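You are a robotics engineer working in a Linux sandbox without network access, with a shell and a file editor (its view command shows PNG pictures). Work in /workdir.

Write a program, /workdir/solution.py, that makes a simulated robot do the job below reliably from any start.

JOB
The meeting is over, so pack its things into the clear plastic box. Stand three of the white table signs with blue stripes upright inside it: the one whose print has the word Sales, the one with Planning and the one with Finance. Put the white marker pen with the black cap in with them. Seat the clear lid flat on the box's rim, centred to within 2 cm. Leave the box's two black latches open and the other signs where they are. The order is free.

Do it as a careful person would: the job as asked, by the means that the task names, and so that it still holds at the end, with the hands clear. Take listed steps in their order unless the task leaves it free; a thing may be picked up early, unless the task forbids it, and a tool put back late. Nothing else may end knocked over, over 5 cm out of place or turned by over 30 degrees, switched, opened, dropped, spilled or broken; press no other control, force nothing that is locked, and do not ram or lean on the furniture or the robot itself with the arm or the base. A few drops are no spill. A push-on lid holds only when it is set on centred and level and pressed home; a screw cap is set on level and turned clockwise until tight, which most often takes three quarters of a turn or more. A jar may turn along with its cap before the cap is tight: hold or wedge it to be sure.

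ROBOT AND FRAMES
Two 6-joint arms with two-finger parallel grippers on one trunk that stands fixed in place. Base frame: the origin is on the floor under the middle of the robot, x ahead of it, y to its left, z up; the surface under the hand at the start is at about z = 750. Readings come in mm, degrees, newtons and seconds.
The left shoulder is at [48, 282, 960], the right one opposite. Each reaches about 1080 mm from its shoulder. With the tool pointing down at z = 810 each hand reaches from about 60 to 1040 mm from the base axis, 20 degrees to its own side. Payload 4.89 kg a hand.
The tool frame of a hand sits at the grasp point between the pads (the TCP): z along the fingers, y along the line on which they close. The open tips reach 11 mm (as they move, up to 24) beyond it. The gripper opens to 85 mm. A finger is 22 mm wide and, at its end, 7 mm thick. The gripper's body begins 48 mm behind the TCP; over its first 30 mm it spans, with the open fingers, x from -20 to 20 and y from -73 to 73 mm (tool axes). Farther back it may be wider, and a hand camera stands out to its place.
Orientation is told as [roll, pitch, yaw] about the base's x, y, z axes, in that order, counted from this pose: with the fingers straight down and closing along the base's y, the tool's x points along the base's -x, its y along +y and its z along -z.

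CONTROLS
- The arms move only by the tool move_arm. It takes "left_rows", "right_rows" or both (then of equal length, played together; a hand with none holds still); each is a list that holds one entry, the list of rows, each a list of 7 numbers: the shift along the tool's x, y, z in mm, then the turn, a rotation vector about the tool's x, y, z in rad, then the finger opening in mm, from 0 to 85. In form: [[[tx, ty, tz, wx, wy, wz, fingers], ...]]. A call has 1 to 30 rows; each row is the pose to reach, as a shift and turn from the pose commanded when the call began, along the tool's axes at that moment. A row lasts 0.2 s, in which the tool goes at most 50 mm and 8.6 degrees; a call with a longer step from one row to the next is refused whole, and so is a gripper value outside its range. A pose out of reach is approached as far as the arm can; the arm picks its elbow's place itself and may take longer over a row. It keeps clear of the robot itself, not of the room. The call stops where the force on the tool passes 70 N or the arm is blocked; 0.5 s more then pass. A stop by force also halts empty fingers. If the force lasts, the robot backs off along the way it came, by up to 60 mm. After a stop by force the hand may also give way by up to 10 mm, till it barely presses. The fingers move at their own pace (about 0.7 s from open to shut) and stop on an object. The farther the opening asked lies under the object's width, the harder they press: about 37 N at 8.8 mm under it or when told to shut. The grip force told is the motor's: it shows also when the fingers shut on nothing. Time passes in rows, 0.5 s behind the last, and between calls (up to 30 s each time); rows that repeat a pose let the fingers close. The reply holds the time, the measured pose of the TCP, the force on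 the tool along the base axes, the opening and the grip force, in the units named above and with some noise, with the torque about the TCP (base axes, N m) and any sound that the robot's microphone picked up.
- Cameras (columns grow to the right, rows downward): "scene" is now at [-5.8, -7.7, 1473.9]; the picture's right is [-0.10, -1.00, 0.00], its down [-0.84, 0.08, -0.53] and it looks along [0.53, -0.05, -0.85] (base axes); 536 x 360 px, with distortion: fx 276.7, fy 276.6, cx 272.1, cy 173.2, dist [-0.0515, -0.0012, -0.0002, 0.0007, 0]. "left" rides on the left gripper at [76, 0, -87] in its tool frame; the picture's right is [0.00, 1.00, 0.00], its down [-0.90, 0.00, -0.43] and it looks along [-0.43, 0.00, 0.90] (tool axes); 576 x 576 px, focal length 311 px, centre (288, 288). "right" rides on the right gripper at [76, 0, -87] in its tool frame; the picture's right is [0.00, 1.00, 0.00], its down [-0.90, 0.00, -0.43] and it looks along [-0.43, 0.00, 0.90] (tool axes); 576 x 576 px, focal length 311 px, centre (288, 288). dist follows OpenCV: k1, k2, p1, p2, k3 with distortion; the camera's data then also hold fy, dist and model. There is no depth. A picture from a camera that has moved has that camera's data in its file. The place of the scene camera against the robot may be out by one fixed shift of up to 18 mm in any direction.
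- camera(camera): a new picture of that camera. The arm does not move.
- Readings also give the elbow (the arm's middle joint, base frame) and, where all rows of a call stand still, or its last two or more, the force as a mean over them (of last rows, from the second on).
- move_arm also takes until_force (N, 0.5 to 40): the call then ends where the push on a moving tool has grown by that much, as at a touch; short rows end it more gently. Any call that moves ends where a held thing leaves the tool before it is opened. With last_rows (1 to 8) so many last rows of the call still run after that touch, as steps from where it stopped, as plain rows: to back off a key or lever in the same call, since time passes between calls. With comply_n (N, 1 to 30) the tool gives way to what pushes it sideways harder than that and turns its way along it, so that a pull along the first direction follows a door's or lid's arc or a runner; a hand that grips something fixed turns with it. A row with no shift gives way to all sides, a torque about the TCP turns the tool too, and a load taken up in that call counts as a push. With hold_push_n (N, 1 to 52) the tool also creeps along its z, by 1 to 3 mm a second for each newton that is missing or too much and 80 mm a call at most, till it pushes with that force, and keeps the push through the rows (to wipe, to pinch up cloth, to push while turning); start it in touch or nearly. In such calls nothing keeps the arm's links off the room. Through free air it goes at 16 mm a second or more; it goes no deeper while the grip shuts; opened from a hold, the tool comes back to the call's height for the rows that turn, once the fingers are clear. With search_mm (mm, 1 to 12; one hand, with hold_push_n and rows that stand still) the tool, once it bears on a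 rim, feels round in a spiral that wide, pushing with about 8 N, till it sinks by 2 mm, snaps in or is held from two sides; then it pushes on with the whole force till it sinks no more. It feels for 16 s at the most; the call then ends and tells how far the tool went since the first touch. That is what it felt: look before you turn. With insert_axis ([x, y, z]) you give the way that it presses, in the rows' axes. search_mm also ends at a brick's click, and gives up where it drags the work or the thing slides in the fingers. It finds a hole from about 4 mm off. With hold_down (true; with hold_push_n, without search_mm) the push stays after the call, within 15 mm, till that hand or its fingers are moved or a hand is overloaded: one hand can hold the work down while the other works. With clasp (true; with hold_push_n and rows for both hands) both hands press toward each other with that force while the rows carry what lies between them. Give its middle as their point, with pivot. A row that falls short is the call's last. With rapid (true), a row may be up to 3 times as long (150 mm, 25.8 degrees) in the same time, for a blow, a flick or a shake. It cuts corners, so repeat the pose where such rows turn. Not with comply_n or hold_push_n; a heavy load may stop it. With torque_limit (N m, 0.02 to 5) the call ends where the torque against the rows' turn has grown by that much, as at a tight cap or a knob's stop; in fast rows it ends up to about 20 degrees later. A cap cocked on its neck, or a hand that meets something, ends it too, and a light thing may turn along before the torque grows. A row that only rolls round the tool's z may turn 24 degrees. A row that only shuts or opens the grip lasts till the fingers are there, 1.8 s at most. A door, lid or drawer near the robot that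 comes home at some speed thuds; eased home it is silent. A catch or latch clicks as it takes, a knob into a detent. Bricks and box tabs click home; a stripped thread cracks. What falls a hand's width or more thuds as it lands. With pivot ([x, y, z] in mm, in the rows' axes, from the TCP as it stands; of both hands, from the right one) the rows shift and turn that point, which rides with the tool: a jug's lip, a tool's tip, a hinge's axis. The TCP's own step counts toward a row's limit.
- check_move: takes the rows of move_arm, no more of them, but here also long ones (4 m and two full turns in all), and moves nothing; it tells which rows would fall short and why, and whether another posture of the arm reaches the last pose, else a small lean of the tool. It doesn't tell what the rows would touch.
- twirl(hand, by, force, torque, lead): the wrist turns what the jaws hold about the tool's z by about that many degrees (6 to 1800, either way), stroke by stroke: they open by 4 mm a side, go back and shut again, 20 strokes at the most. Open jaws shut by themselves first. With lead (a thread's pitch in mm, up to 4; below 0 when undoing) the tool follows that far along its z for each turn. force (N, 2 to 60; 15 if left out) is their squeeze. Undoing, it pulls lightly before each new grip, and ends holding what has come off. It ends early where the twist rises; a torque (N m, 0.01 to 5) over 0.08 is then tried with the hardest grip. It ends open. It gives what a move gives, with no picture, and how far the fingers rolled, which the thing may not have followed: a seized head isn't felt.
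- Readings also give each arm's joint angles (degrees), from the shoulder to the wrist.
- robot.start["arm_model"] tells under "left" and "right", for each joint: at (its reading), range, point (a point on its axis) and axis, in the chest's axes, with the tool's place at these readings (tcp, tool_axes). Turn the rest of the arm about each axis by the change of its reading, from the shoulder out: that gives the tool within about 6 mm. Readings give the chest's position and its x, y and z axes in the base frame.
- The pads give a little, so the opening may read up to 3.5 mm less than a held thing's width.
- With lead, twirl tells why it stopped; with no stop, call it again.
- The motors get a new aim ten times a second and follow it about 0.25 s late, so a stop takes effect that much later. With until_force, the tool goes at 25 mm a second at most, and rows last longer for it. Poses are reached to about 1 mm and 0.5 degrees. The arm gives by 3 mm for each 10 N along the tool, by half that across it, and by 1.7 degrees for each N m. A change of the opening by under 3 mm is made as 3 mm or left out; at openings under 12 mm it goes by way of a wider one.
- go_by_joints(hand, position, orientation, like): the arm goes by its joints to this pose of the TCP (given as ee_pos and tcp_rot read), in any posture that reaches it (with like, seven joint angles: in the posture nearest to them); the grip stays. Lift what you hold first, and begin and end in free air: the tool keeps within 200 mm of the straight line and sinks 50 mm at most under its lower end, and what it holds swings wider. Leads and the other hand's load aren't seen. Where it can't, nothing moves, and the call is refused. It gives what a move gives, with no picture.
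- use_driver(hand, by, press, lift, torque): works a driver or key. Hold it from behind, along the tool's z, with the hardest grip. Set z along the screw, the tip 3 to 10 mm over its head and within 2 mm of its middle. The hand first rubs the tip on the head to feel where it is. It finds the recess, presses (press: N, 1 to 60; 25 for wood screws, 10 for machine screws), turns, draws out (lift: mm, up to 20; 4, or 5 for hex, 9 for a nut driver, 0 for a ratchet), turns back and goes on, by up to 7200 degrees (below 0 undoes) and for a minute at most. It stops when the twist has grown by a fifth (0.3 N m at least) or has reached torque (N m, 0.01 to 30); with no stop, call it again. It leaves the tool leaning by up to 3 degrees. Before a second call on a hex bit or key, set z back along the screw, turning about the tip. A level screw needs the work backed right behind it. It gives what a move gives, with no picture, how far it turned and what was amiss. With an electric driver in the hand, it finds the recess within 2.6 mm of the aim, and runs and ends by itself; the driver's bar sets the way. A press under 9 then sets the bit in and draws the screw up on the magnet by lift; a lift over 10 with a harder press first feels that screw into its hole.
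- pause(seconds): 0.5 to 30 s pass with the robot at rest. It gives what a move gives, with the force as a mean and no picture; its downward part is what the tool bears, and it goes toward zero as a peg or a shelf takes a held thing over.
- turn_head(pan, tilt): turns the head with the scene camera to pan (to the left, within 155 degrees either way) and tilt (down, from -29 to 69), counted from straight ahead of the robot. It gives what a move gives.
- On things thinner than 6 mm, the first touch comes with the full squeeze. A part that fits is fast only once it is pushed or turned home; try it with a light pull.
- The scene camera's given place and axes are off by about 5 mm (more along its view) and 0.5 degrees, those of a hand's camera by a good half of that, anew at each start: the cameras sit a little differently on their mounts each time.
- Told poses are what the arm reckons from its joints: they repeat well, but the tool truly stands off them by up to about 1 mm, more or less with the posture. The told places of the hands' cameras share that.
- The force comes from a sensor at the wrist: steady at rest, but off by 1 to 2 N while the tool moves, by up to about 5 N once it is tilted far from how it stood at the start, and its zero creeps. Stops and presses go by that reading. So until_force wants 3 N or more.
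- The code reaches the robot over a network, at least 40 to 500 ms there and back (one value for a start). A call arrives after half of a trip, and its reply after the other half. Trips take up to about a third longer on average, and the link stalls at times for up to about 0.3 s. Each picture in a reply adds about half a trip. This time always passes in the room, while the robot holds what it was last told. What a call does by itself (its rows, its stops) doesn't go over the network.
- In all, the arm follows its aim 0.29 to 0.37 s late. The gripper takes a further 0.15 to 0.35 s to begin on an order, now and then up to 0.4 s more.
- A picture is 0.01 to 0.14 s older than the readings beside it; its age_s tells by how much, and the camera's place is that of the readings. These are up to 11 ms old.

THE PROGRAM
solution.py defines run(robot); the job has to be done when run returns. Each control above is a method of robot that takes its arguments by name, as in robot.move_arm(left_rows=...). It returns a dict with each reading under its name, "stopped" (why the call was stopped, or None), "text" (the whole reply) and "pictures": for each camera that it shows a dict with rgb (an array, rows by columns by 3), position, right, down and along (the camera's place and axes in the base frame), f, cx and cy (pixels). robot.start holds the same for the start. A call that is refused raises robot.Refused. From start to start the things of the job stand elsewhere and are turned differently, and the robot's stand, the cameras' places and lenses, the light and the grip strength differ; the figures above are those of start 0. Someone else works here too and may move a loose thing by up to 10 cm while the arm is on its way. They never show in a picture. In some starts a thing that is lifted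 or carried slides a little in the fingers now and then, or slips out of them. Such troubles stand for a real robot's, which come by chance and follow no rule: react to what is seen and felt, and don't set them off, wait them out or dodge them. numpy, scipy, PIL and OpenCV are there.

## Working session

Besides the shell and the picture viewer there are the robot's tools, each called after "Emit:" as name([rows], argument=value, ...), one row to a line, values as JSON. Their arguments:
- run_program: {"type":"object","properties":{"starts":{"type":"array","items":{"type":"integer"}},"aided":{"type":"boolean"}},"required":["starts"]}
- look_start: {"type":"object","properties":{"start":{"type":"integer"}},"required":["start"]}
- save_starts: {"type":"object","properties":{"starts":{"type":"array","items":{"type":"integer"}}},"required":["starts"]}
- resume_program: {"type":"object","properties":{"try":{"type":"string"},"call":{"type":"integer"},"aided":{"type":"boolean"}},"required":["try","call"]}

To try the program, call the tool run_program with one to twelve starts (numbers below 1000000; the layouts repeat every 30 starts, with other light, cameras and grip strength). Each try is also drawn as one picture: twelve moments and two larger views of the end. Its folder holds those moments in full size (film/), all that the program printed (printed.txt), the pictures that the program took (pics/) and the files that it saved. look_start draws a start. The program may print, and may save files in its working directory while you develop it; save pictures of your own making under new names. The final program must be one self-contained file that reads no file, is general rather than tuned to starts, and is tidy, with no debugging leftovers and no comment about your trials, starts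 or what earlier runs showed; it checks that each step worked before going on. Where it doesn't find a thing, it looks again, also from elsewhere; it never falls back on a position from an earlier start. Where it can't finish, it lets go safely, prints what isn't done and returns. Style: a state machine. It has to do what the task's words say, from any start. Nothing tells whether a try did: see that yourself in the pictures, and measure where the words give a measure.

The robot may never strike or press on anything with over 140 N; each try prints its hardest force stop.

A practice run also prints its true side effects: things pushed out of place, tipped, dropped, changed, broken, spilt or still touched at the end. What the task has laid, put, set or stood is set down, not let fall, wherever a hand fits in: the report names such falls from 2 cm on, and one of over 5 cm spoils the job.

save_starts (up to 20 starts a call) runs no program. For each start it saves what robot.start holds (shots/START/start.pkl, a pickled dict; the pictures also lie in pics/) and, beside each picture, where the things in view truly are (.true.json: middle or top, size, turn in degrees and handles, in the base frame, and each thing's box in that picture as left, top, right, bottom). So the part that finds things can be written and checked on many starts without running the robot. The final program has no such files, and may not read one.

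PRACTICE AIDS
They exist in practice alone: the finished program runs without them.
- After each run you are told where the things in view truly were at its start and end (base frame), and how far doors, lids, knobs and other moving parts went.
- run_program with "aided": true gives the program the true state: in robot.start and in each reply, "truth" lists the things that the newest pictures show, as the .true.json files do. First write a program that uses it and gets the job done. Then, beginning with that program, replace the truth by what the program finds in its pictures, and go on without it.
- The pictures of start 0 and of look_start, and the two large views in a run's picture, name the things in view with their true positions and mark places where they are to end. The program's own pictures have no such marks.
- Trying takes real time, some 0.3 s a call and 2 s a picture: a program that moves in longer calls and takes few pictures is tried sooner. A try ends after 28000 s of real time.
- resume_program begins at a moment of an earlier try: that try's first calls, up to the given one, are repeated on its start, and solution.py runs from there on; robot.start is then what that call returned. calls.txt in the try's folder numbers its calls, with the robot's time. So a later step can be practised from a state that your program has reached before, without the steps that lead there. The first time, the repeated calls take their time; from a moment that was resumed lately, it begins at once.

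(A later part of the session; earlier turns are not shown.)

```bash
cd /workdir; ls; wc -l src/*; ls runs | tail -5; cat runs/017_start0/log.txt | cut -c1-220 | head -200
```

```text
build.sh
dev
pics
runs
shots
solution.py
src
src_old
start0
viz
  266 src/p1_geom.py
  189 src/p2_arm.py
  292 src/p3_plan.py
  351 src/p4_view.py
   72 src/p5_read.py
  453 src/p6_job.py
 1623 total
016_start6
016_start7
016_start8
016_start9
017_start0
#0-2 t6 cpu0.0 START  ->SURVEY
#2-34 t52 cpu13.4 SURVEY box(664 264 750 h87 l0.0) lid(529 -211 750 h8 l0.0) pen(566 529 750 h-0 l0.0) screen(887 68 750 h90 l0.0) ?(822 -176 750 h85 l0.0) ?(385 31 751 h167 l0.4) ?(561 -517 750 h40 l0.0) ?(699 699 750 h
    sight #39  ok str 0.64 share 1.00 moved 2.0 leg 0.69 [0.66 0.63 0.69] 
#34-39 t73 cpu1.0 INSPECT other sign (700 699 750 h104 l0.0) sure=1 lost=0 done=0 err [0.4, -0.5, -0.5] yaw+0.0 truetilt 0 
    sight #44  ok str 0.71 share 1.00 moved 0.6 leg 0.69 [0.68 0.65 0.96] 
#39-44 t82 cpu1.2 INSPECT Finance (386 31 751 h167 l0.4) sure=1 lost=0 done=0 err [-0.1, -0.4, 0.1] yaw+0.5 truetilt 0 
    sight #47  NO str 0.00 share 1.00 moved 0.0 leg 0.69 [0.38 0.17 0.27] 
    sight #50  NO str -0.01 share 1.00 moved 0.0 leg 0.68 [0.38 0.22 0.18] 
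#44-50 t93 cpu2.3 INSPECT  (365 -75 750 h167 l0.0) sure=0 lost=0 done=0 err [-20.6, -106.6, -0.5] yaw+0.3 truetilt 0 
    sight #53  ok str 0.66 share 1.00 moved 96.3 leg 0.49 [0.94 0.7  0.65] (821 -175 752 h-95 l0.6)
#50-53 t98 cpu1.1 INSPECT Sales (821 -175 752 h-95 l0.6) sure=1 lost=0 done=0 err [-1.8, -1.0, 1.5] yaw+0.0 truetilt 0 
    sight #56  ok str 0.70 share 1.00 moved 1.2 leg 0.69 [0.95 0.71 0.64] 
#53-56 t102 cpu1.0 INSPECT other sign (822 -175 750 h85 l0.0) sure=1 lost=0 done=0 err [-0.6, -0.3, -0.5] yaw-0.3 truetilt 0 
#56-56 t102 cpu0.2 INSPECT other sign (925 -182 750 h90 l0.0) sure=0 lost=0 done=0 err [102.3, -7.0, -0.5] yaw+5.5 truetilt 0 
    sight #59  ok str 0.70 share 1.00 moved 1.3 leg 0.68 [0.75 0.93 0.67] 
#56-59 t106 cpu0.7 INSPECT Planning (562 -517 750 h40 l0.0) sure=1 lost=0 done=0 err [0.0, -0.2, -0.5] yaw-0.2 truetilt 0 
    sight #62  NO str 0.11 share 1.00 moved 0.0 leg 0.68 [0.35 0.16 0.18] 
    sight #65  NO str -0.12 share 1.00 moved 0.0 leg 0.68 [0.62 0.53 0.51] 
#59-65 t117 cpu2.1 INSPECT  (553 -606 750 h42 l0.0) sure=0 lost=0 done=0 err [-9.1, -89.2, -0.5] yaw+2.0 truetilt 0 
      CHECK right hand would fall short: row 5 (row 5: joint 6 at its end (1 is at the shoulder); short by 23.0 mm and 134.0 degrees; another posture of the arm reaches the last pose)
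      CHECK right hand would fall short: row 7, 8 (row 7: joint 6 at its end (1 is at the shoulder); short by 19.0 mm and 134.0 degrees; another posture of the arm reaches the last pose)
      CHECK right hand would fall short: row 7, 8, 9 (row 7: joint 6 at its end (1 is at the shoulder); short by 17.0 mm and 125.0 degrees; another posture of the arm reaches the last pose)
      CHECK right hand would fall short: row 8, 9 (row 8: joint 6 at its end (1 is at the shoulder); short by 15.0 mm and 133.0 degrees; another posture of the arm reaches the last pose)
      CHECK right hand would fall short: row 7, 8, 9, 10 (row 7: joint 6 at its end (1 is at the shoulder); short by 15.0 mm and 107.0 degrees; another posture of the arm reaches the last pose)
      CHECK right hand would fall short: row 9, 10 (row 9: joint 6 at its end (1 is at the shoulder); short by 12.0 mm and 133.0 degrees; another posture of the arm reaches the last pose)
      CHECK right hand would fall short: row 9, 10 (row 9: joint 6 at its end (1 is at the shoulder); short by 47.0 mm and 138.0 degrees; another posture of the arm reaches the last pose)
      CHECK right hand would fall short: row 9, 10 (row 9: joint 6 at its end (1 is at the shoulder); short by 54.0 mm and 140.0 degrees; another posture of the arm reaches the last pose)
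      CHECK right hand would fall short: row 7, 8 (row 7: joint 6 at its end (1 is at the shoulder); short by 19.0 mm and 134.0 degrees; another posture of the arm reaches the last pose)
      CHECK right hand would fall short: row 7, 8, 9 (row 7: joint 6 at its end (1 is at the shoulder); short by 17.0 mm and 125.0 degrees; another posture of the arm reaches the last pose)
      CHECK right hand would fall short: row 8, 9 (row 8: joint 6 at its end (1 is at the shoulder); short by 15.0 mm and 133.0 degrees; another posture of the arm reaches the last pose)
      CHECK right hand would fall short: row 7, 8, 9, 10 (row 7: joint 6 at its end (1 is at the shoulder); short by 14.0 mm and 107.0 degrees; another posture of the arm reaches the last pose)
      CHECK right hand would fall short: row 9, 10 (row 9: joint 6 at its end (1 is at the shoulder); short by 12.0 mm and 132.0 degrees; another posture of the arm reaches the last pose)
      CHECK right hand would fall short: row 9, 10 (row 9: joint 6 at its end (1 is at the shoulder); short by 47.0 mm and 138.0 degrees; another posture of the arm reaches the last pose)
      CHECK right hand would fall short: row 9, 10 (row 9: joint 6 at its end (1 is at the shoulder); short by 54.0 mm and 140.0 degrees; another posture of the arm reaches the last pose)
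      CHECK right hand would fall short: row 7, 8, 9 (row 7: joint 6 at its end (1 is at the shoulder); short by 17.0 mm and 125.0 degrees; another posture of the arm reaches the last pose)
      CHECK right hand would fall short: row 8, 9 (row 8: joint 6 at its end (1 is at the shoulder); short by 15.0 mm and 133.0 degrees; another posture of the arm reaches the last pose)
      CHECK right hand would fall short: row 8, 9, 10, 11 (row 8: joint 6 at its end (1 is at the shoulder); short by 15.0 mm and 107.0 degrees; another posture of the arm reaches the last pose)
      CHECK right hand would fall short: row 9, 10 (row 9: joint 6 at its end (1 is at the shoulder); short by 12.0 mm and 133.0 degrees; another posture of the arm reaches the last pose)
      CHECK right hand would fall short: row 8, 9, 10, 11, 12 (row 8: joint 6 at its end (1 is at the shoulder); short by 14.0 mm and 107.0 degrees; another posture of the arm reaches the last pose)
      CHECK right hand would fall short: row 10, 11, 12 (row 10: joint 6 at its end (1 is at the shoulder); short by 12.0 mm and 133.0 degrees; another posture of the arm reaches the last pose)
      CHECK right hand would fall short: row 5 (row 5: joint 6 at its end (1 is at the shoulder); short by 23.0 mm and 134.0 degrees; another posture of the arm reaches the last pose)
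      CHECK right hand would fall short: row 7, 8 (row 7: joint 6 at its end (1 is at the shoulder); short by 19.0 mm and 134.0 degrees; another posture of the arm reaches the last pose)
      CHECK right hand would fall short: row 7, 8, 9 (row 7: joint 6 at its end (1 is at the shoulder); short by 17.0 mm and 125.0 degrees; another posture of the arm reaches the last pose)
      CHECK right hand would fall short: row 8, 9 (row 8: joint 6 at its end (1 is at the shoulder); short by 15.0 mm and 133.0 degrees; another posture of the arm reaches the last pose)
      CHECK right hand would fall short: row 7, 8, 9, 10 (row 7: joint 6 at its end (1 is at the shoulder); short by 15.0 mm and 107.0 degrees; another posture of the arm reaches the last pose)
      CHECK right hand would fall short: row 9, 10 (row 9: joint 6 at its end (1 is at the shoulder); short by 12.0 mm and 133.0 degrees; another posture of the arm reaches the last pose)
      CHECK right hand would fall short: row 9, 10 (row 9: joint 6 at its end (1 is at the shoulder); short by 47.0 mm and 138.0 degrees; another posture of the arm reaches the last pose)
      CHECK right hand would fall short: row 9, 10 (row 9: joint 6 at its end (1 is at the shoulder); short by 54.0 mm and 140.0 degrees; another posture of the arm reaches the last pose)
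      CHECK right hand would fall short: row 7, 8 (row 7: joint 6 at its end (1 is at the shoulder); short by 19.0 mm and 134.0 degrees; another posture of the arm reaches the last pose)
      CHECK right hand would fall short: row 7, 8, 9 (row 7: joint 6 at its end (1 is at the shoulder); short by 17.0 mm and 125.0 degrees; another posture of the arm reaches the last pose)
      CHECK right hand would fall short: row 8, 9 (row 8: joint 6 at its end (1 is at the shoulder); short by 15.0 mm and 133.0 degrees; another posture of the arm reaches the last pose)
      CHECK right hand would fall short: row 7, 8, 9, 10 (row 7: joint 6 at its end (1 is at the shoulder); short by 14.0 mm and 107.0 degrees; another posture of the arm reaches the last pose)
      CHECK right hand would fall short: row 9, 10 (row 9: joint 6 at its end (1 is at the shoulder); short by 12.0 mm and 132.0 degrees; another posture of the arm reaches the last pose)
      CHECK right hand would fall short: row 9, 10 (row 9: joint 6 at its end (1 is at the shoulder); short by 47.0 mm and 138.0 degrees; another posture of the arm reaches the last pose)
      CHECK right hand would fall short: row 9, 10 (row 9: joint 6 at its end (1 is at the shoulder); short by 54.0 mm and 140.0 degrees; another posture of the arm reaches the last pose)
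      CHECK right hand would fall short: row 7, 8, 9 (row 7: joint 6 at its end (1 is at the shoulder); short by 17.0 mm and 125.0 degrees; another posture of the arm reaches the last pose)
      CHECK right hand would fall short: row 8, 9 (row 8: joint 6 at its end (1 is at the shoulder); short by 15.0 mm and 133.0 degrees; another posture of the arm reaches the last pose)
      CHECK right hand would fall short: row 8, 9, 10, 11 (row 8: joint 6 at its end (1 is at the shoulder); short by 15.0 mm and 107.0 degrees; another posture of the arm reaches the last pose)
      CHECK right hand would fall short: row 9, 10 (row 9: joint 6 at its end (1 is at the shoulder); short by 12.0 mm and 133.0 degrees; another posture of the arm reaches the last pose)
      CHECK right hand would fall short: row 8, 9, 10, 11, 12 (row 8: joint 6 at its end (1 is at the shoulder); short by 14.0 mm and 107.0 degrees; another posture of the arm reaches the last pose)
      CHECK right hand would fall short: row 10, 11, 12 (row 10: joint 6 at its end (1 is at the shoulder); short by 12.0 mm and 133.0 degrees; another posture of the arm reaches the last pose)
      CHECK right hand would fall short: row 5 (row 5: joint 6 at its end (1 is at the shoulder); short by 23.0 mm and 134.0 degrees; another posture of the arm reaches the last pose)
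      CHECK right hand would fall short: row 7, 8 (row 7: joint 6 at its end (1 is at the shoulder); short by 19.0 mm and 134.0 degrees; another posture of the arm reaches the last pose)
      CHECK right hand would fall short: row 7, 8, 9 (row 7: joint 6 at its end (1 is at the shoulder); short by 17.0 mm and 125.0 degrees; another posture of the arm reaches the last pose)
      CHECK right hand would fall short: row 8, 9 (row 8: joint 6 at its end (1 is at the shoulder); short by 15.0 mm and 133.0 degrees; another posture of the arm reaches the last pose)
      CHECK right hand would fall short: row 7, 8, 9, 10 (row 7: joint 6 at its end (1 is at the shoulder); short by 15.0 mm and 107.0 degrees; another posture of the arm reaches the last pose)
      CHECK right hand would fall short: row 9, 10 (row 9: joint 6 at its end (1 is at the shoulder); short by 12.0 mm and 133.0 degrees; another posture of the arm reaches the last pose)
      CHECK right hand would fall short: row 9, 10 (row 9: joint 6 at its end (1 is at the shoulder); short by 47.0 mm and 138.0 degrees; another posture of the arm reaches the last pose)
      CHECK right hand would fall short: row 9, 10 (row 9: joint 6 at its end (1 is at the shoulder); short by 54.0 mm and 140.0 degrees; another posture of the arm reaches the last pose)
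      CHECK right hand would fall short: row 7, 8 (row 7: joint 6 at its end (1 is at the shoulder); short by 19.0 mm and 134.0 degrees; another posture of the arm reaches the last pose)
      CHECK right hand would fall short: row 7, 8, 9 (row 7: joint 6 at its end (1 is at the shoulder); short by 17.0 mm and 125.0 degrees; another posture of the arm reaches the last pose)
      CHECK right hand would fall short: row 8, 9 (row 8: joint 6 at its end (1 is at the shoulder); short by 15.0 mm and 133.0 degrees; another posture of the arm reaches the last pose)
      CHECK right hand would fall short: row 7, 8, 9, 10 (row 7: joint 6 at its end (1 is at the shoulder); short by 14.0 mm and 107.0 degrees; another posture of the arm reaches the last pose)
      CHECK right hand would fall short: row 9, 10 (row 9: joint 6 at its end (1 is at the shoulder); short by 12.0 mm and 132.0 degrees; another posture of the arm reaches the last pose)
      CHECK right hand would fall short: row 9, 10 (row 9: joint 6 at its end (1 is at the shoulder); short by 47.0 mm and 138.0 degrees; another posture of the arm reaches the last pose)
      CHECK right hand would fall short: row 9, 10 (row 9: joint 6 at its end (1 is at the shoulder); short by 54.0 mm and 140.0 degrees; another posture of the arm reaches the last pose)
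      CHECK right hand would fall short: row 7, 8, 9 (row 7: joint 6 at its end (1 is at the shoulder); short by 17.0 mm and 125.0 degrees; another posture of the arm reaches the last pose)
      CHECK right hand would fall short: row 8, 9 (row 8: joint 6 at its end (1 is at the shoulder); short by 15.0 mm and 133.0 degrees; another posture of the arm reaches the last pose)
      CHECK right hand would fall short: row 8, 9, 10, 11 (row 8: joint 6 at its end (1 is at the shoulder); short by 15.0 mm and 107.0 degrees; another posture of the arm reaches the last pose)
      CHECK right hand would fall short: row 9, 10 (row 9: joint 6 at its end (1 is at the shoulder); short by 12.0 mm and 133.0 degrees; another posture of the arm reaches the last pose)
      CHECK right hand would fall short: row 8, 9, 10, 11, 12 (row 8: joint 6 at its end (1 is at the shoulder); short by 14.0 mm and 107.0 degrees; another posture of the arm reaches the last pose)
      CHECK right hand would fall short: row 10, 11, 12 (row 10: joint 6 at its end (1 is at the shoulder); short by 12.0 mm and 133.0 degrees; another posture of the arm reaches the last pose)
      CHECK right hand would fall short: row 5 (row 5: joint 6 at its end (1 is at the shoulder); short by 23.0 mm and 134.0 degrees; another posture of the arm reaches the last pose)
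      CHECK right hand would fall short: row 7, 8 (row 7: joint 6 at its end (1 is at the shoulder); short by 19.0 mm and 134.0 degrees; another posture of the arm reaches the last pose)
      CHECK right hand would fall short: row 7, 8, 9 (row 7: joint 6 at its end (1 is at the shoulder); short by 17.0 mm and 125.0 degrees; another posture of the arm reaches the last pose)
      CHECK right hand would fall short: row 8, 9 (row 8: joint 6 at its end (1 is at the shoulder); short by 15.0 mm and 133.0 degrees; another posture of the arm reaches the last pose)
      CHECK right hand would fall short: row 7, 8, 9, 10 (row 7: joint 6 at its end (1 is at the shoulder); short by 15.0 mm and 107.0 degrees; another posture of the arm reaches the last pose)
< truncated lines 111-145 >
...end (1 is at the shoulder); short by 12.0 mm and 133.0 degrees; another posture of the arm reaches the last pose)
      CHECK right hand would fall short: row 8, 9, 10, 11, 12 (row 8: joint 6 at its end (1 is at the shoulder); short by 14.0 mm and 107.0 degrees; another posture of the arm reaches the last pose)
      CHECK right hand would fall short: row 10, 11, 12 (row 10: joint 6 at its end (1 is at the shoulder); short by 12.0 mm and 133.0 degrees; another posture of the arm reaches the last pose)
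      CHECK right hand would fall short: row 5 (row 5: joint 6 at its end (1 is at the shoulder); short by 23.0 mm and 134.0 degrees; another posture of the arm reaches the last pose)
      CHECK right hand would fall short: row 7, 8 (row 7: joint 6 at its end (1 is at the shoulder); short by 19.0 mm and 134.0 degrees; another posture of the arm reaches the last pose)
      CHECK right hand would fall short: row 7, 8, 9 (row 7: joint 6 at its end (1 is at the shoulder); short by 17.0 mm and 125.0 degrees; another posture of the arm reaches the last pose)
      CHECK right hand would fall short: row 8, 9 (row 8: joint 6 at its end (1 is at the shoulder); short by 15.0 mm and 133.0 degrees; another posture of the arm reaches the last pose)
      CHECK right hand would fall short: row 7, 8, 9, 10 (row 7: joint 6 at its end (1 is at the shoulder); short by 15.0 mm and 107.0 degrees; another posture of the arm reaches the last pose)
      CHECK right hand would fall short: row 9, 10 (row 9: joint 6 at its end (1 is at the shoulder); short by 12.0 mm and 133.0 degrees; another posture of the arm reaches the last pose)
      CHECK right hand would fall short: row 9, 10 (row 9: joint 6 at its end (1 is at the shoulder); short by 47.0 mm and 138.0 degrees; another posture of the arm reaches the last pose)
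      CHECK right hand would fall short: row 9, 10 (row 9: joint 6 at its end (1 is at the shoulder); short by 54.0 mm and 140.0 degrees; another posture of the arm reaches the last pose)
      CHECK right hand would fall short: row 7, 8 (row 7: joint 6 at its end (1 is at the shoulder); short by 19.0 mm and 134.0 degrees; another posture of the arm reaches the last pose)
      CHECK right hand would fall short: row 7, 8, 9 (row 7: joint 6 at its end (1 is at the shoulder); short by 17.0 mm and 125.0 degrees; another posture of the arm reaches the last pose)
      CHECK right hand would fall short: row 8, 9 (row 8: joint 6 at its end (1 is at the shoulder); short by 15.0 mm and 133.0 degrees; another posture of the arm reaches the last pose)
      CHECK right hand would fall short: row 7, 8, 9, 10 (row 7: joint 6 at its end (1 is at the shoulder); short by 14.0 mm and 107.0 degrees; another posture of the arm reaches the last pose)
      CHECK right hand would fall short: row 9, 10 (row 9: joint 6 at its end (1 is at the shoulder); short by 12.0 mm and 132.0 degrees; another posture of the arm reaches the last pose)
      CHECK right hand would fall short: row 9, 10 (row 9: joint 6 at its end (1 is at the shoulder); short by 47.0 mm and 138.0 degrees; another posture of the arm reaches the last pose)
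      CHECK right hand would fall short: row 9, 10 (row 9: joint 6 at its end (1 is at the shoulder); short by 54.0 mm and 140.0 degrees; another posture of the arm reaches the last pose)
      CHECK right hand would fall short: row 7, 8, 9 (row 7: joint 6 at its end (1 is at the shoulder); short by 17.0 mm and 125.0 degrees; another posture of the arm reaches the last pose)
      CHECK right hand would fall short: row 8, 9 (row 8: joint 6 at its end (1 is at the shoulder); short by 15.0 mm and 133.0 degrees; another posture of the arm reaches the last pose)
      CHECK right hand would fall short: row 8, 9, 10, 11 (row 8: joint 6 at its end (1 is at the shoulder); short by 15.0 mm and 107.0 degrees; another posture of the arm reaches the last pose)
      CHECK right hand would fall short: row 9, 10 (row 9: joint 6 at its end (1 is at the shoulder); short by 12.0 mm and 133.0 degrees; another posture of the arm reaches the last pose)
      CHECK right hand would fall short: row 8, 9, 10, 11, 12 (row 8: joint 6 at its end (1 is at the shoulder); short by 14.0 mm and 107.0 degrees; another posture of the arm reaches the last pose)
      CHECK right hand would fall short: row 10, 11, 12 (row 10: joint 6 at its end (1 is at the shoulder); short by 12.0 mm and 133.0 degrees; another posture of the arm reaches the last pose)
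      CHECK right hand would fall short: row 5 (row 5: joint 6 at its end (1 is at the shoulder); short by 23.0 mm and 134.0 degrees; another posture of the arm reaches the last pose)
      CHECK right hand would fall short: row 7, 8 (row 7: joint 6 at its end (1 is at the shoulder); short by 19.0 mm and 134.0 degrees; another posture of the arm reaches the last pose)
      CHECK right hand would fall short: row 7, 8, 9 (row 7: joint 6 at its end (1 is at the shoulder); short by 17.0 mm and 125.0 degrees; another posture of the arm reaches the last pose)
      CHECK right hand would fall short: row 8, 9 (row 8: joint 6 at its end (1 is at the shoulder); short by 15.0 mm and 133.0 degrees; another posture of the arm reaches the last pose)
      CHECK right hand would fall short: row 7, 8, 9, 10 (row 7: joint 6 at its end (1 is at the shoulder); short by 15.0 mm and 107.0 degrees; another posture of the arm reaches the last pose)
      CHECK right hand would fall short: row 9, 10 (row 9: joint 6 at its end (1 is at the shoulder); short by 12.0 mm and 133.0 degrees; another posture of the arm reaches the last pose)
      CHECK right hand would fall short: row 9, 10 (row 9: joint 6 at its end (1 is at the shoulder); short by 47.0 mm and 138.0 degrees; another posture of the arm reaches the last pose)
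      CHECK right hand would fall short: row 9, 10 (row 9: joint 6 at its end (1 is at the shoulder); short by 54.0 mm and 140.0 degrees; another posture of the arm reaches the last pose)
      CHECK right hand would fall short: row 7, 8 (row 7: joint 6 at its end (1 is at the shoulder); short by 19.0 mm and 134.0 degrees; another posture of the arm reaches the last pose)
      CHECK right hand would fall short: row 7, 8, 9 (row 7: joint 6 at its end (1 is at the shoulder); short by 17.0 mm and 125.0 degrees; another posture of the arm reaches the last pose)
      CHECK right hand would fall short: row 8, 9 (row 8: joint 6 at its end (1 is at the shoulder); short by 15.0 mm and 133.0 degrees; another posture of the arm reaches the last pose)
      CHECK right hand would fall short: row 7, 8, 9, 10 (row 7: joint 6 at its end (1 is at the shoulder); short by 14.0 mm and 107.0 degrees; another posture of the arm reaches the last pose)
      CHECK right hand would fall short: row 9, 10 (row 9: joint 6 at its end (1 is at the shoulder); short by 12.0 mm and 132.0 degrees; another posture of the arm reaches the last pose)
      CHECK right hand would fall short: row 9, 10 (row 9: joint 6 at its end (1 is at the shoulder); short by 47.0 mm and 138.0 degrees; another posture of the arm reaches the last pose)
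      CHECK right hand would fall short: row 9, 10 (row 9: joint 6 at its end (1 is at the shoulder); short by 54.0 mm and 140.0 degrees; another posture of the arm reaches the last pose)
      CHECK right hand would fall short: row 7, 8, 9 (row 7: joint 6 at its end (1 is at the shoulder); short by 17.0 mm and 125.0 degrees; another posture of the arm reaches the last pose)
      CHECK right hand would fall short: row 8, 9 (row 8: joint 6 at its end (1 is at the shoulder); short by 15.0 mm and 133.0 degrees; another posture of the arm reaches the last pose)
      CHECK right hand would fall short: row 8, 9, 10, 11 (row 8: joint 6 at its end (1 is at the shoulder); short by 15.0 mm and 107.0 degrees; another posture of the arm reaches the last pose)
      CHECK right hand would fall short: row 9, 10 (row 9: joint 6 at its end (1 is at the shoulder); short by 12.0 mm and 133.0 degrees; another posture of the arm reaches the last pose)
      CHECK right hand would fall short: row 8, 9, 10, 11, 12 (row 8: joint 6 at its end (1 is at the shoulder); short by 14.0 mm and 107.0 degrees; another posture of the arm reaches the last pose)
      CHECK right hand would fall short: row 10, 11, 12 (row 10: joint 6 at its end (1 is at the shoulder); short by 12.0 mm and 133.0 degrees; another posture of the arm reaches the last pose)
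      CHECK right hand would fall short: row 5 (row 5: joint 6 at its end (1 is at the shoulder); short by 23.0 mm and 134.0 degrees; another posture of the arm reaches the last pose)
      CHECK right hand would fall short: row 7, 8 (row 7: joint 6 at its end (1 is at the shoulder); short by 19.0 mm and 134.0 degrees; another posture of the arm reaches the last pose)
      CHECK right hand would fall short: row 7, 8, 9 (row 7: joint 6 at its end (1 is at the shoulder); short by 17.0 mm and 125.0 degrees; another posture of the arm reaches the last pose)
      CHECK right hand would fall short: row 8, 9 (row 8: joint 6 at its end (1 is at the shoulder); short by 15.0 mm and 133.0 degrees; another posture of the arm reaches the last pose)
      CHECK right hand would fall short: row 7, 8, 9, 10 (row 7: joint 6 at its end (1 is at the shoulder); short by 15.0 mm and 107.0 degrees; another posture of the arm reaches the last pose)
      CHECK right hand would fall short: row 9, 10 (row 9: joint 6 at its end (1 is at the shoulder); short by 12.0 mm and 133.0 degrees; another posture of the arm reaches the last pose)
      CHECK right hand would fall short: row 9, 10 (row 9: joint 6 at its end (1 is at the shoulder); short by 47.0 mm and 138.0 degrees; another posture of the arm reaches the last pose)
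      CHECK right hand would fall short: row 9, 10 (row 9: joint 6 at its end (1 is at the shoulder); short by 54.0 mm and 140.0 degrees; another posture of the arm reaches the last pose)
      CHECK right hand would fall short: row 7, 8 (row 7: joint 6 at its end (1 is at the shoulder); short by 19.0 mm and 134.0 degrees; another posture of the arm reaches the last pose)
      CHECK right hand would fall short: row 7, 8, 9 (row 7: joint 6 at its end (1 is at the shoulder); short by 17.0 mm and 125.0 degrees; another posture of the arm reaches the last pose)
      CHECK right hand would fall short: row 8, 9 (row 8: joint 6 at its end (1 is at the shoulder); short by 15.0 mm and 133.0 degrees; another posture of the arm reaches the last pose)
      CHECK right hand would fall short: row 7, 8, 9, 10 (row 7: joint 6 at its end (1 is at the shoulder); short by 14.0 mm and 107.0 degrees; another posture of the arm reaches the last pose)
      CHECK right hand would fall short: row 9, 10 (row 9: joint 6 at its end (1 is at the shoulder); short by 12.0 mm and 132.0 degrees; another posture of the arm reaches the last pose)
      CHECK right hand would fall short: row 9, 10 (row 9: joint 6 at its end (1 is at the shoulder); short by 47.0 mm and 138.0 degrees; another posture of the arm reaches the last pose)
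      CHECK right hand would fall short: row 9, 10 (row 9: joint 6 at its end (1 is at the shoulder); short by 54.0 mm and 140.0 degrees; another posture of the arm reaches the last pose)
      CHECK right hand would fall short: row 7, 8, 9 (row 7: joint 6 at its end (1 is at the shoulder); short by 17.0 mm and 125.0 degrees; another posture of the arm reaches the last pose)
      CHECK right hand would fall short: row 8, 9 (row 8: joint 6 at its end (1 is at the shoulder); short by 15.0 mm and 133.0 degrees; another posture of the arm reaches the last pose)
      CHECK right hand would fall short: row 8, 9, 10, 11 (row 8: joint 6 at its end (1 is at the shoulder); short by 15.0 mm and 107.0 degrees; another posture of the arm reaches the last pose)
      CHECK right hand would fall short: row 9, 10 (row 9: joint 6 at its end (1 is at the shoulder); short by 12.0 mm and 133.0 degrees; another posture of the arm reaches the last pose)
      CHECK right hand would fall short: row 8, 9, 10, 11, 12 (row 8: joint 6 at its end (1 is at the shoulder); short by 14.0 mm and 107.0 degrees; another posture of the arm reaches the last pose)
      CHECK right hand would fall short: row 10, 11, 12 (row 10: joint 6 at its end (1 is at the shoulder); short by 12.0 mm and 133.0 degrees; another posture of the arm reaches the last pose)
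      CHECK right hand would fall short: row 5 (row 5: joint 6 at its end (1 is at the shoulder); short by 23.0 mm and 134.0 degrees; another posture of the arm reaches the last pose)
      CHECK right hand would fall short: row 7, 8 (row 7: joint 6 at its end (1 is at the shoulder); short by 19.0 mm and 134.0 degrees; another posture of the arm reaches the last pose)
      CHECK right hand would fall short: row 7, 8, 9 (row 7: joint 6 at its end (1 is at the shoulder); short by 17.0 mm and 125.0 degrees; another posture of the arm reaches the last pose)
      CHECK right hand would fall short: row 8, 9 (row 8: joint 6 at its end (1 is at the shoulder); short by 15.0 mm and 133.0 degrees; another posture of the arm reaches the last pose)
      CHECK right hand would fall short: row 7, 8, 9, 10 (row 7: joint 6 at its end (1 is at the shoulder); short by 15.0 mm and 107.0 degrees; another posture of the arm reaches the last pose)
      CHECK right hand would fall short: row 9, 10 (row 9: joint 6 at its end (1 is at the shoulder); short by 12.0 mm and 133.0 degrees; another posture of the arm reaches the last pose)
      CHECK right hand would fall short: row 9, 10 (row 9: joint 6 at its end (1 is at the shoulder); short by 47.0 mm and 138.0 degrees; another posture of the arm reaches the last pose)
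      CHECK right hand would fall short: row 9, 10 (row 9: joint 6 at its end (1 is at the shoulder); short by 54.0 mm and 140.0 degrees; another posture of the arm reaches the last pose)
      CHECK right hand would fall short: row 7, 8 (row 7: joint 6 at its end (1 is at the shoulder); short by 19.0 mm and 134.0 degrees; another posture of the arm reaches the last pose)
      CHECK right hand would fall short: row 7, 8, 9 (row 7: joint 6 at its end (1 is at the shoulder); short by 17.0 mm and 125.0 degrees; another posture of the arm reaches the last pose)
      CHECK right hand would fall short: row 8, 9 (row 8: joint 6 at its end (1 is at the shoulder); short by 15.0 mm and 133.0 degrees; another posture of the arm reaches the last pose)
      CHECK right hand would fall short: row 7, 8, 9, 10 (row 7: joint 6 at its end (1 is at the shoulder); short by 14.0 mm and 107.0 degrees; another posture of the arm reaches the last pose)
      CHECK right hand would fall short: row 9, 10 (row 9: joint 6 at its end (1 is at the shoulder); short by 12.0 mm and 132.0 degrees; another posture of the arm reaches the last pose)
```

```bash
cd /workdir; cat src/p1_geom.py src/p2_arm.py
```

```text
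"""Pack three named table signs and a marker pen into the clear box and seat its lid.

Lengths are in mm and angles in degrees, in the robot's base frame. A pose is
[x, y, z, roll, pitch, yaw] of a hand; a frame is a 4 x 4 matrix.
"""
import enum
import functools
import itertools
from dataclasses import dataclass, field

import cv2
import numpy as np
from scipy import fft, ndimage, optimize, spatial
from scipy.spatial.transform import Rotation

# ---------------------------------------------------------------- sizes of the things

DESK = 750.0

SIGN_HALF, SIGN_FOOT, SIGN_TOP = 100.0, 25.0, 107.0
PEN_HALF, PEN_RADIUS = 67.0, 9.5
BOX_FLOOR, BOX_RIM = 4.0, 140.0
FLOOR_HALF, MOUTH_HALF, RIM_HALF = (154.0, 109.0), (175.0, 130.0), (194.0, 149.0)
LID_HALF, LID_TOP, LID_PANEL = (197.0, 152.0), 16.0, 6.0
RIDGE_WIDTH = 29.0
LID_SEAT = 131.0
SIGN_LYING = 103.0

# The desk's fittings, in the frame of its pink screen: x along the screen, y toward the robot.
SCREEN_LOW, SCREEN_TOP = 147.0, 328.0
SHELF_PLACE, SHELF_RADIUS, SHELF_TOP = (-507.0, -16.0), 100.0, 155.0
DESK_LOW, DESK_HIGH = (-760.0, 0.0), (700.0, 585.0)

# ---------------------------------------------------------------- frames and solids

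DOWN = np.diag([-1.0, 1.0, -1.0, 1.0])


def shift(x=0.0, y=0.0, z=0.0):
    frame = np.eye(4)
    frame[:3, 3] = x, y, z
    return frame


def turn(axis, degrees):
    frame = np.eye(4)
    i, j = {"x": (1, 2), "y": (2, 0), "z": (0, 1)}[axis]
    c, s = np.cos(np.radians(degrees)), np.sin(np.radians(degrees))
    frame[i, i], frame[i, j], frame[j, i], frame[j, j] = c, -s, s, c
    return frame


def standing(x, y, yaw, z=DESK):
    return shift(x, y, z) @ turn("z", yaw)


def tipped(degrees):
    """A sign tipped over the edge of its foot that it then leans toward."""
    edge = -np.sign(degrees) * SIGN_FOOT
    return shift(y=edge) @ turn("x", degrees) @ shift(y=-edge)


def inverse(frame):
    return np.linalg.inv(frame)


def apply(frame, points):
    return np.asarray(points, float) @ frame[:3, :3].T + frame[:3, 3]


def heading(frame):
    return float(np.degrees(np.arctan2(frame[1, 0], frame[0, 0])))


def lean(frame):
    return float(np.degrees(np.arccos(np.clip(frame[2, 2], -1, 1))))


def wrap(angle, period=360.0):
    return (angle + period / 2) % period - period / 2


def apart(a, b):
    """Level distance between the origins of two frames."""
    return float(np.linalg.norm(a[:2, 3] - b[:2, 3]))


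def frames_of(poses):
    poses = np.asarray(poses, float)
    flat = poses.reshape(-1, 6)
    frames = np.tile(np.eye(4), (len(flat), 1, 1))
    frames[:, :3, :3] = Rotation.from_euler("xyz", flat[:, 3:], degrees=True).as_matrix()
    frames[:, :3, 3] = flat[:, :3]
    return (frames @ DOWN).reshape(poses.shape[:-1] + (4, 4))


def pose_of(frame):
    r = frame @ DOWN
    angles = np.arctan2([r[2, 1], -r[2, 0], r[1, 0]], [r[2, 2], np.hypot(r[2, 1], r[2, 2]), r[0, 0]])
    return np.r_[frame[:3, 3], np.degrees(angles)]


def moved(pose, x=0.0, y=0.0, z=0.0):
    return pose + [x, y, z, 0, 0, 0]


def at_height(pose, z):
    return moved(pose, z=z - pose[2])


def backed(pose, distance):
    """The pose drawn back along its fingers."""
    return moved(pose, *(-distance * frames_of(pose)[:3, 2]))


def sample_path(poses, step, turn_step):
    """Poses along straight legs, the first given one left out."""
    out = []
    for a, b in zip(poses[:-1], poses[1:]):
        count = max(np.linalg.norm(b[:3] - a[:3]) / step, np.linalg.norm(b[3:] - a[3:]) / turn_step, 1)
        out.append(np.linspace(a, b, int(np.ceil(count)) + 1)[1:])
    return np.concatenate(out)


def outline_distance(x, y, half_x, half_y, corner):
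    """Signed distance from a rectangle with round corners."""
    dx, dy = np.abs(x) - half_x + corner, np.abs(y) - half_y + corner
    return np.hypot(np.maximum(dx, 0), np.maximum(dy, 0)) + np.minimum(np.maximum(dx, dy), 0) - corner


def extrude(level, z, low, high):
    """Signed distance from a prism, given that from its cross-section."""
    upright = np.maximum(low - z, z - high)
    return np.hypot(np.maximum(level, 0), np.maximum(upright, 0)) + np.minimum(np.maximum(level, upright), 0)


def block(p, half_x, half_y, low, high, corner=0.0):
    return extrude(outline_distance(p[:, 0], p[:, 1], half_x, half_y, corner), p[:, 2], low, high)


def sign_solid(p):
    return np.minimum(block(p, SIGN_HALF, 2.5, 0, SIGN_TOP), block(p, SIGN_HALF, SIGN_FOOT, 0, 4))


def pen_solid(p):
    return block(p, PEN_HALF, PEN_RADIUS + 1, 0, 2 * PEN_RADIUS + 2)


def lid_solid(p):
    edge = outline_distance(p[:, 0], p[:, 1], *LID_HALF, 35)
    ridge = np.abs(edge + RIDGE_WIDTH / 2) - RIDGE_WIDTH / 2
    return np.minimum(extrude(edge, p[:, 2], 0, LID_PANEL), extrude(ridge, p[:, 2], 0, LID_TOP))


def box_solid(p):
    x, y, z = p.T
    flare = (MOUTH_HALF[0] - FLOOR_HALF[0]) * np.clip(z / 110, 0, 1)
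    wall = outline_distance(x, y, FLOOR_HALF[0] + flare, FLOOR_HALF[1] + flare, 12 + flare)
    mouth = outline_distance(x, y, *MOUTH_HALF, 30)
    rim = outline_distance(x, y, *RIM_HALF, 35)
    latch = outline_distance(np.abs(x) - 204, y, 18, 62, 4)
    lugs = outline_distance(np.abs(x) - 195, y, 12, 70, 2)
    return np.minimum.reduce([
        extrude(np.abs(wall - 2) - 2, z, 0, BOX_RIM),
        extrude(np.maximum(rim, -mouth), z, BOX_RIM - 14, BOX_RIM),
        extrude(latch, z, 88, 128),
        extrude(lugs, z, 115, BOX_RIM + 5)])


def screen_solid(p):
    return np.minimum.reduce([
        block(p + [0, 13, 0], 410, 13, SCREEN_LOW - 12, SCREEN_TOP + 4),
        block(p + [80, 11, 0], 530, 21, SCREEN_LOW - 48, SCREEN_LOW - 6),
        block(p + [-428, 11, 0], 22, 21, 0, SCREEN_LOW),
        block(p + [575, 11, 0], 22, 21, 0, SCREEN_LOW)])


def shelf_solid(p):
    """The disc with the small things on it, and the tall canister at its back."""
    disc = np.hypot(p[:, 0], p[:, 1]) - SHELF_RADIUS
    canister = np.hypot(p[:, 0] + 7, p[:, 1] + 50) - 48
    return np.minimum(extrude(disc, p[:, 2], SHELF_TOP - 18, SHELF_TOP + 28),
                      extrude(canister, p[:, 2], SHELF_TOP, SHELF_TOP + 135))


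def stand_solid(p):
    """The robot's own platform and the post of its head."""
    return np.minimum(block(p, 150, 600, -100, 50), block(p, 50, 50, 0, 800, 50))


def lattice(xs, ys, zs, radius):
    return np.array([(x, y, z, radius) for x in xs for y in ys for z in zs], float)


def round_rectangle(half_x, half_y, corner, spacing):
    """Points along a rectangle with round corners, and their outward normals."""
    points, normals = [], []
    for k in range(4):
        long, short = (half_x, half_y) if k % 2 else (half_y, half_x)
        count = int(round(2 * (long - corner) / spacing))
        side = (np.arange(count) + 0.5) / count * 2 * (long - corner) - (long - corner)
        count = max(1, int(round(corner * np.pi / 2 / spacing)))
        angle = (np.arange(count) + 0.5) / count * np.pi / 2
        arc = np.c_[np.cos(angle), np.sin(angle)]
        quarter = turn("z", 90 * k)[:2, :2].T
        points += [np.c_[np.full(len(side), short), side] @ quarter,
                   (arc * corner + [short - corner, long - corner]) @ quarter]
        normals += [np.tile([1.0, 0.0], (len(side), 1)) @ quarter, arc @ quarter]
    return np.concatenate(points), np.concatenate(normals)


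def _lid_balls():
    edge = round_rectangle(LID_HALF[0] - 8, LID_HALF[1] - 8, 28, 12)[0]
    return np.r_[np.c_[edge, np.full((len(edge), 2), 8.0)],
                 lattice(np.linspace(-160, 160, 11), np.linspace(-115, 115, 9), [8], 6)]


SOLIDS = {"sign": sign_solid, "pen": pen_solid, "lid": lid_solid, "box": box_solid,
          "screen": screen_solid, "shelf": shelf_solid, "stand": stand_solid}
EXTENTS = {"sign": 150, "pen": 75, "lid": 250, "box": 290, "screen": 700, "shelf": 320, "stand": 810}
HEIGHTS = {"sign": SIGN_TOP, "pen": 2 * PEN_RADIUS, "lid": LID_TOP, "box": BOX_RIM,
           "screen": SCREEN_LOW + SCREEN_TOP, "shelf": SHELF_TOP, "hand": 0}
_SIGN_STEPS = np.linspace(2 - SIGN_HALF, SIGN_HALF - 2, 15)
BALLS = {
    "sign": np.r_[lattice(_SIGN_STEPS, [0], np.linspace(15, SIGN_TOP - 2, 6), 2),
                  lattice(_SIGN_STEPS, [2 - SIGN_FOOT, 0, SIGN_FOOT - 2], [2], 2)],
    "pen": lattice(np.linspace(9 - PEN_HALF, PEN_HALF - 9, 13), [0], [PEN_RADIUS], PEN_RADIUS),
    "lid": _lid_balls(),
    "box": lattice([-RIM_HALF[0], RIM_HALF[0]], [-RIM_HALF[1], RIM_HALF[1]], [BOX_RIM], 0)}


@dataclass(eq=False)
class Thing:
    """Something on the desk. Its frame lies under its middle, with x along its length."""
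    kind: str
    frame: np.ndarray
    name: str = ""
    sure: bool = False      # a close look has confirmed the frame
    lost: bool = False      # it has to be searched for
    placed: bool = False    # it was set down by a hand, not dropped
    ghostly: bool = False
    shy: bool = False
    tries: int = 0
    searches: int = 0
    ghosts: list = field(default_factory=list)
    eyes: list = field(default_factory=list)    # places from which it was looked for in vain
    views: list = field(default_factory=list)   # pictures of it since it last moved
    misses: list = field(default_factory=list)  # grasp poses that did not work

    @property
    def place(self):
        return self.frame[:3, 3]

    @property
    def middle(self):
        return apply(self.frame, [0, 0, HEIGHTS[self.kind] / 2])

    def points(self):
        return apply(self.frame, BALLS[self.kind][:, :3])

    def distance(self, points):
        local = apply(inverse(self.frame), points)
        distance = np.linalg.norm(local, axis=1) - EXTENTS[self.kind]
        near = distance < 100
        distance[near] = SOLIDS[self.kind](local[near])
        return distance

# ---------------------------------------------------------------- arms

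TOOL_LENGTH, WRIST_LINK, WRIST_OFFSET, UPPER_ARM, FOREARM = 242.0, 100.0, 134.0, 425.0, 392.0
UPPER_OFFSET, LINK_RADIUS, WRIST_LIMIT = 138.0, 56.0, 168.0
OPEN = 85.0


class Setback(Exception):
    """A step did not go as it should."""


def tip_reach(opening):
    """How far the fingertips stand beyond the grasp point."""
    return float(np.sqrt(57.15 ** 2 - (opening / 2 - 4.9) ** 2) - 32.7)


def finger_balls(opening):
    half, tip = opening / 2, tip_reach(opening)
    return np.r_[lattice([-7, 0, 7], [-half - 4, half + 4], tip - np.array([4, 12, 20, 28, 36]), 4),
                 lattice([-5, 5], [-half - 8, half + 8], tip - np.array([20, 30]), 6)]


def hand_balls(opening, camera):
    """Balls that fill the gripper behind its pads, in the tool frame."""
    half, tip = opening / 2, tip_reach(opening)
    joint = np.array([half + 18, tip - 46])
    knuckle = np.array([np.interp(opening, [0, 30, 85], [53, 58, 64]),
                        np.interp(opening, [0, 30, 85], [-57, -62, -80])])
    links = np.r_[np.linspace(joint, knuckle, 6), np.linspace(knuckle, [30, -88], 4)[1:]]
    ring = [(27 * np.cos(a), 27 * np.sin(a), -108, 12) for a in np.arange(12) * np.pi / 6]
    return np.r_[[(x, side * y, z, 9) for y, z in links for x in (-9, 9) for side in (-1, 1)],
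                 lattice([0], [-22, 0, 22], [-67, -88], 20), ring,
                 lattice([0], [0], np.arange(-135, -230, -22), 41),
                 lattice([-41], [0], [-90, -105], 21),
                 [(*(camera + [8, 0, -10]), 22), (55, 0, -110, 11)]]


def camera_frame(picture):
    frame = np.eye(4)
    frame[:3] = np.c_[picture["right"], picture["down"], picture["along"], picture["position"]]
    return frame


class Link:
    """The robot, with its newest readings."""

    def __init__(self, robot):
        self.robot = robot
        self.last = dict(robot.start)

    def call(self, control, **arguments):
        try:
            reply = getattr(self.robot, control)(**arguments)
        except self.robot.Refused as refusal:
            raise Setback(f"{control} was refused: {refusal}") from refusal
        self.last.update(reply)
        return reply


class Arm:
    """One arm: what it reads, where its links lie at a pose, and its moves."""

    def __init__(self, link, name):
        self.link, self.name = link, name
        self.side = 1 if name == "left" else -1
        start = link.last
        self.base = np.array(start["arm_model"][name]["point"][0]) + start["chest position"]
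        self.park = np.array([400.0, self.side * 560, 1150, 0, 0, 0])
        self.opening = OPEN
        self.aim = self.park
        self.aim = self.pose
        self.mount = inverse(self.frame) @ camera_frame(start["pictures"][name])
        self.lens_steps, self.lens_error = np.zeros(6), np.eye(4)
        self.load, self.load_width = None, 0.0

    @property
    def pose(self):
        pose = np.r_[self.link.last[self.name + "_ee_pos"], self.link.last[self.name + "_tcp_rot"]]
        pose[5] = self.aim[5] + wrap(pose[5] - self.aim[5])
        return pose

    @property
    def frame(self):
        return frames_of(self.pose)

    @property
    def width(self):
        return float(self.link.last[self.name + "_gripper_width"])

    @property
    def holding(self):
        return self.load is not None and self.width > 0.4 * self.load_width

    def links(self, frames):
        """For these tool frames: points along the lower and the upper arm, whether in reach, and the last joint."""
        axis = frames[:, :3, 2]
        wrist = frames[:, :3, 3] - TOOL_LENGTH * axis
        out = wrist - self.base
        radius = np.maximum(np.hypot(out[:, 0], out[:, 1]), WRIST_OFFSET + 1)
        swing = np.arctan2(out[:, 1], out[:, 0]) + self.side * np.arcsin(WRIST_OFFSET / radius)
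        ahead = np.c_[np.cos(swing), np.sin(swing), np.zeros(len(swing))]
        across = np.c_[-ahead[:, 1], ahead[:, 0], ahead[:, 2]]
        link = np.cross(axis, across)
        bend = np.linalg.norm(link, axis=1)
        link /= np.maximum(bend, 1e-6)[:, None]
        knee = wrist - WRIST_LINK * link
        far, high = ((knee - self.base) * ahead).sum(1), knee[:, 2] - self.base[2]
        span = np.hypot(far, high)
        slope = np.arctan2(high, far) + np.arccos(np.clip(
            (UPPER_ARM ** 2 + span ** 2 - FOREARM ** 2) / (2 * UPPER_ARM * span), -1, 1))
        elbow = self.base + UPPER_ARM * (np.cos(slope)[:, None] * ahead + np.sin(slope)[:, None] * [0, 0, 1])
        end = knee + self.side * WRIST_OFFSET * across
        tool_x = frames[:, :3, 0]
        twist = np.degrees(np.arctan2((np.cross(link, tool_x) * axis).sum(1), -(link * tool_x).sum(1)))
        reached = ((span < UPPER_ARM + FOREARM - 12) & (span > 150) & (far > 60) & (bend > 0.55)
                   & (np.abs(twist) < WRIST_LIMIT))
        lower = [wrist, wrist - 25 * axis, (wrist + knee) / 2, knee, knee - 25 * link, (knee + end) / 2, end]
        lower += [end + (elbow - end) * part for part in np.linspace(0.14, 1, 7)]
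        shoulder = self.base - self.side * UPPER_OFFSET * across
        upper = [(shoulder + self.base) / 2] + [shoulder + (elbow - self.base) * part for part in np.linspace(0, 1, 8)]
        return np.stack(lower, 1), np.stack(upper, 1), reached, twist

    def parked_body(self):
        """Points that fill the parked hand and arm, each to about the radius of a link."""
        frame = frames_of(self.park)
        lower, upper, _, _ = self.links(frame[None])
        return np.r_[apply(frame, [(0, 0, z) for z in (-25, -70, -130, -190)] + [(55, 0, -95)]), lower[0], upper[0]]

    def unwound(self, pose):
        """The same pose, its yaw counted so that the way there keeps the last joint in its range."""
        here = self.aim
        twist = self.links(frames_of([here, pose]))[3]
        bearings = [np.degrees(np.arctan2(p[1] - self.base[1], p[0] - self.base[0])) for p in (here, pose)]
        yaw = here[5] + wrap(bearings[1] - bearings[0]) + twist[1] - twist[0]
        return np.r_[pose[:5], yaw + wrap(pose[5] - yaw)]

    def rows(self, poses):
        steps = inverse(frames_of(self.aim)) @ frames_of(poses)
        rows = np.c_[steps[:, :3, 3], Rotation.from_matrix(steps[:, :3, :3]).as_rotvec(),
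                     np.full(len(poses), self.opening)]
        return {self.name + "_rows": [rows.tolist()]}

    def reaches(self, waypoints):
        """Whether the robot itself says that it can go this way."""
        poses = sample_path([self.aim, *waypoints], 150, 40)
        return len(poses) <= 30 and "every row is in reach" in self.link.call("check_move", **self.rows(poses))["text"]

    def play(self, poses, **options):
        """Go through the poses, one a row. Returns why the arm stopped early, if it did."""
        for first in range(0, len(poses), 30):
            part = poses[first:first + 30]
            stopped = self.link.call("move_arm", **self.rows(part), **options)["stopped"]
            nearest = np.linalg.norm(np.c_[part[:, :3] - self.pose[:3], wrap(part[:, 3:] - self.pose[3:])], axis=1)
            self.aim = part[np.argmin(nearest) if stopped else -1].copy()
            error = self.pose - self.aim
            short = not stopped and (np.linalg.norm(error[:3]) > 10 or np.linalg.norm(error[3:]) > 5)
            if stopped or short:
                self.aim = self.pose
            if self.load is not None and not self.holding:
                raise Setback(f"the {self.load.name} slipped out of the fingers")
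            if short:
                raise Setback(f"the {self.name} arm did not reach its pose")
            if stopped:
                return stopped
        return None

    def follow(self, waypoints, step=42.0, turn_step=7.5):
        """Travel along the waypoints, easing in and out."""
        poses = sample_path([self.aim, *waypoints], step / 4, turn_step / 4)
        picks, index = [], -1
        while index < len(poses) - 1:
            left = len(poses) - 1 - index
            index += max(1, min(4, len(picks) + 1, (left + 1) // 2))
            picks.append(index)
        stopped = self.play(poses[picks])
        if stopped:
            raise Setback(f"the {self.name} arm stopped on its way: {stopped}")

    def feel(self, goal, force=4.0, step=4.0):
        """Creep toward the goal; True if something was touched before it."""
        return bool(self.play(sample_path([self.aim, goal], step, 1.0), until_force=force))

    def grip(self, opening):
        self.opening = opening
        self.play(np.array([self.aim, self.aim]))

    def picture(self):
        return self.link.call("camera", camera=self.name)["pictures"][self.name]
```

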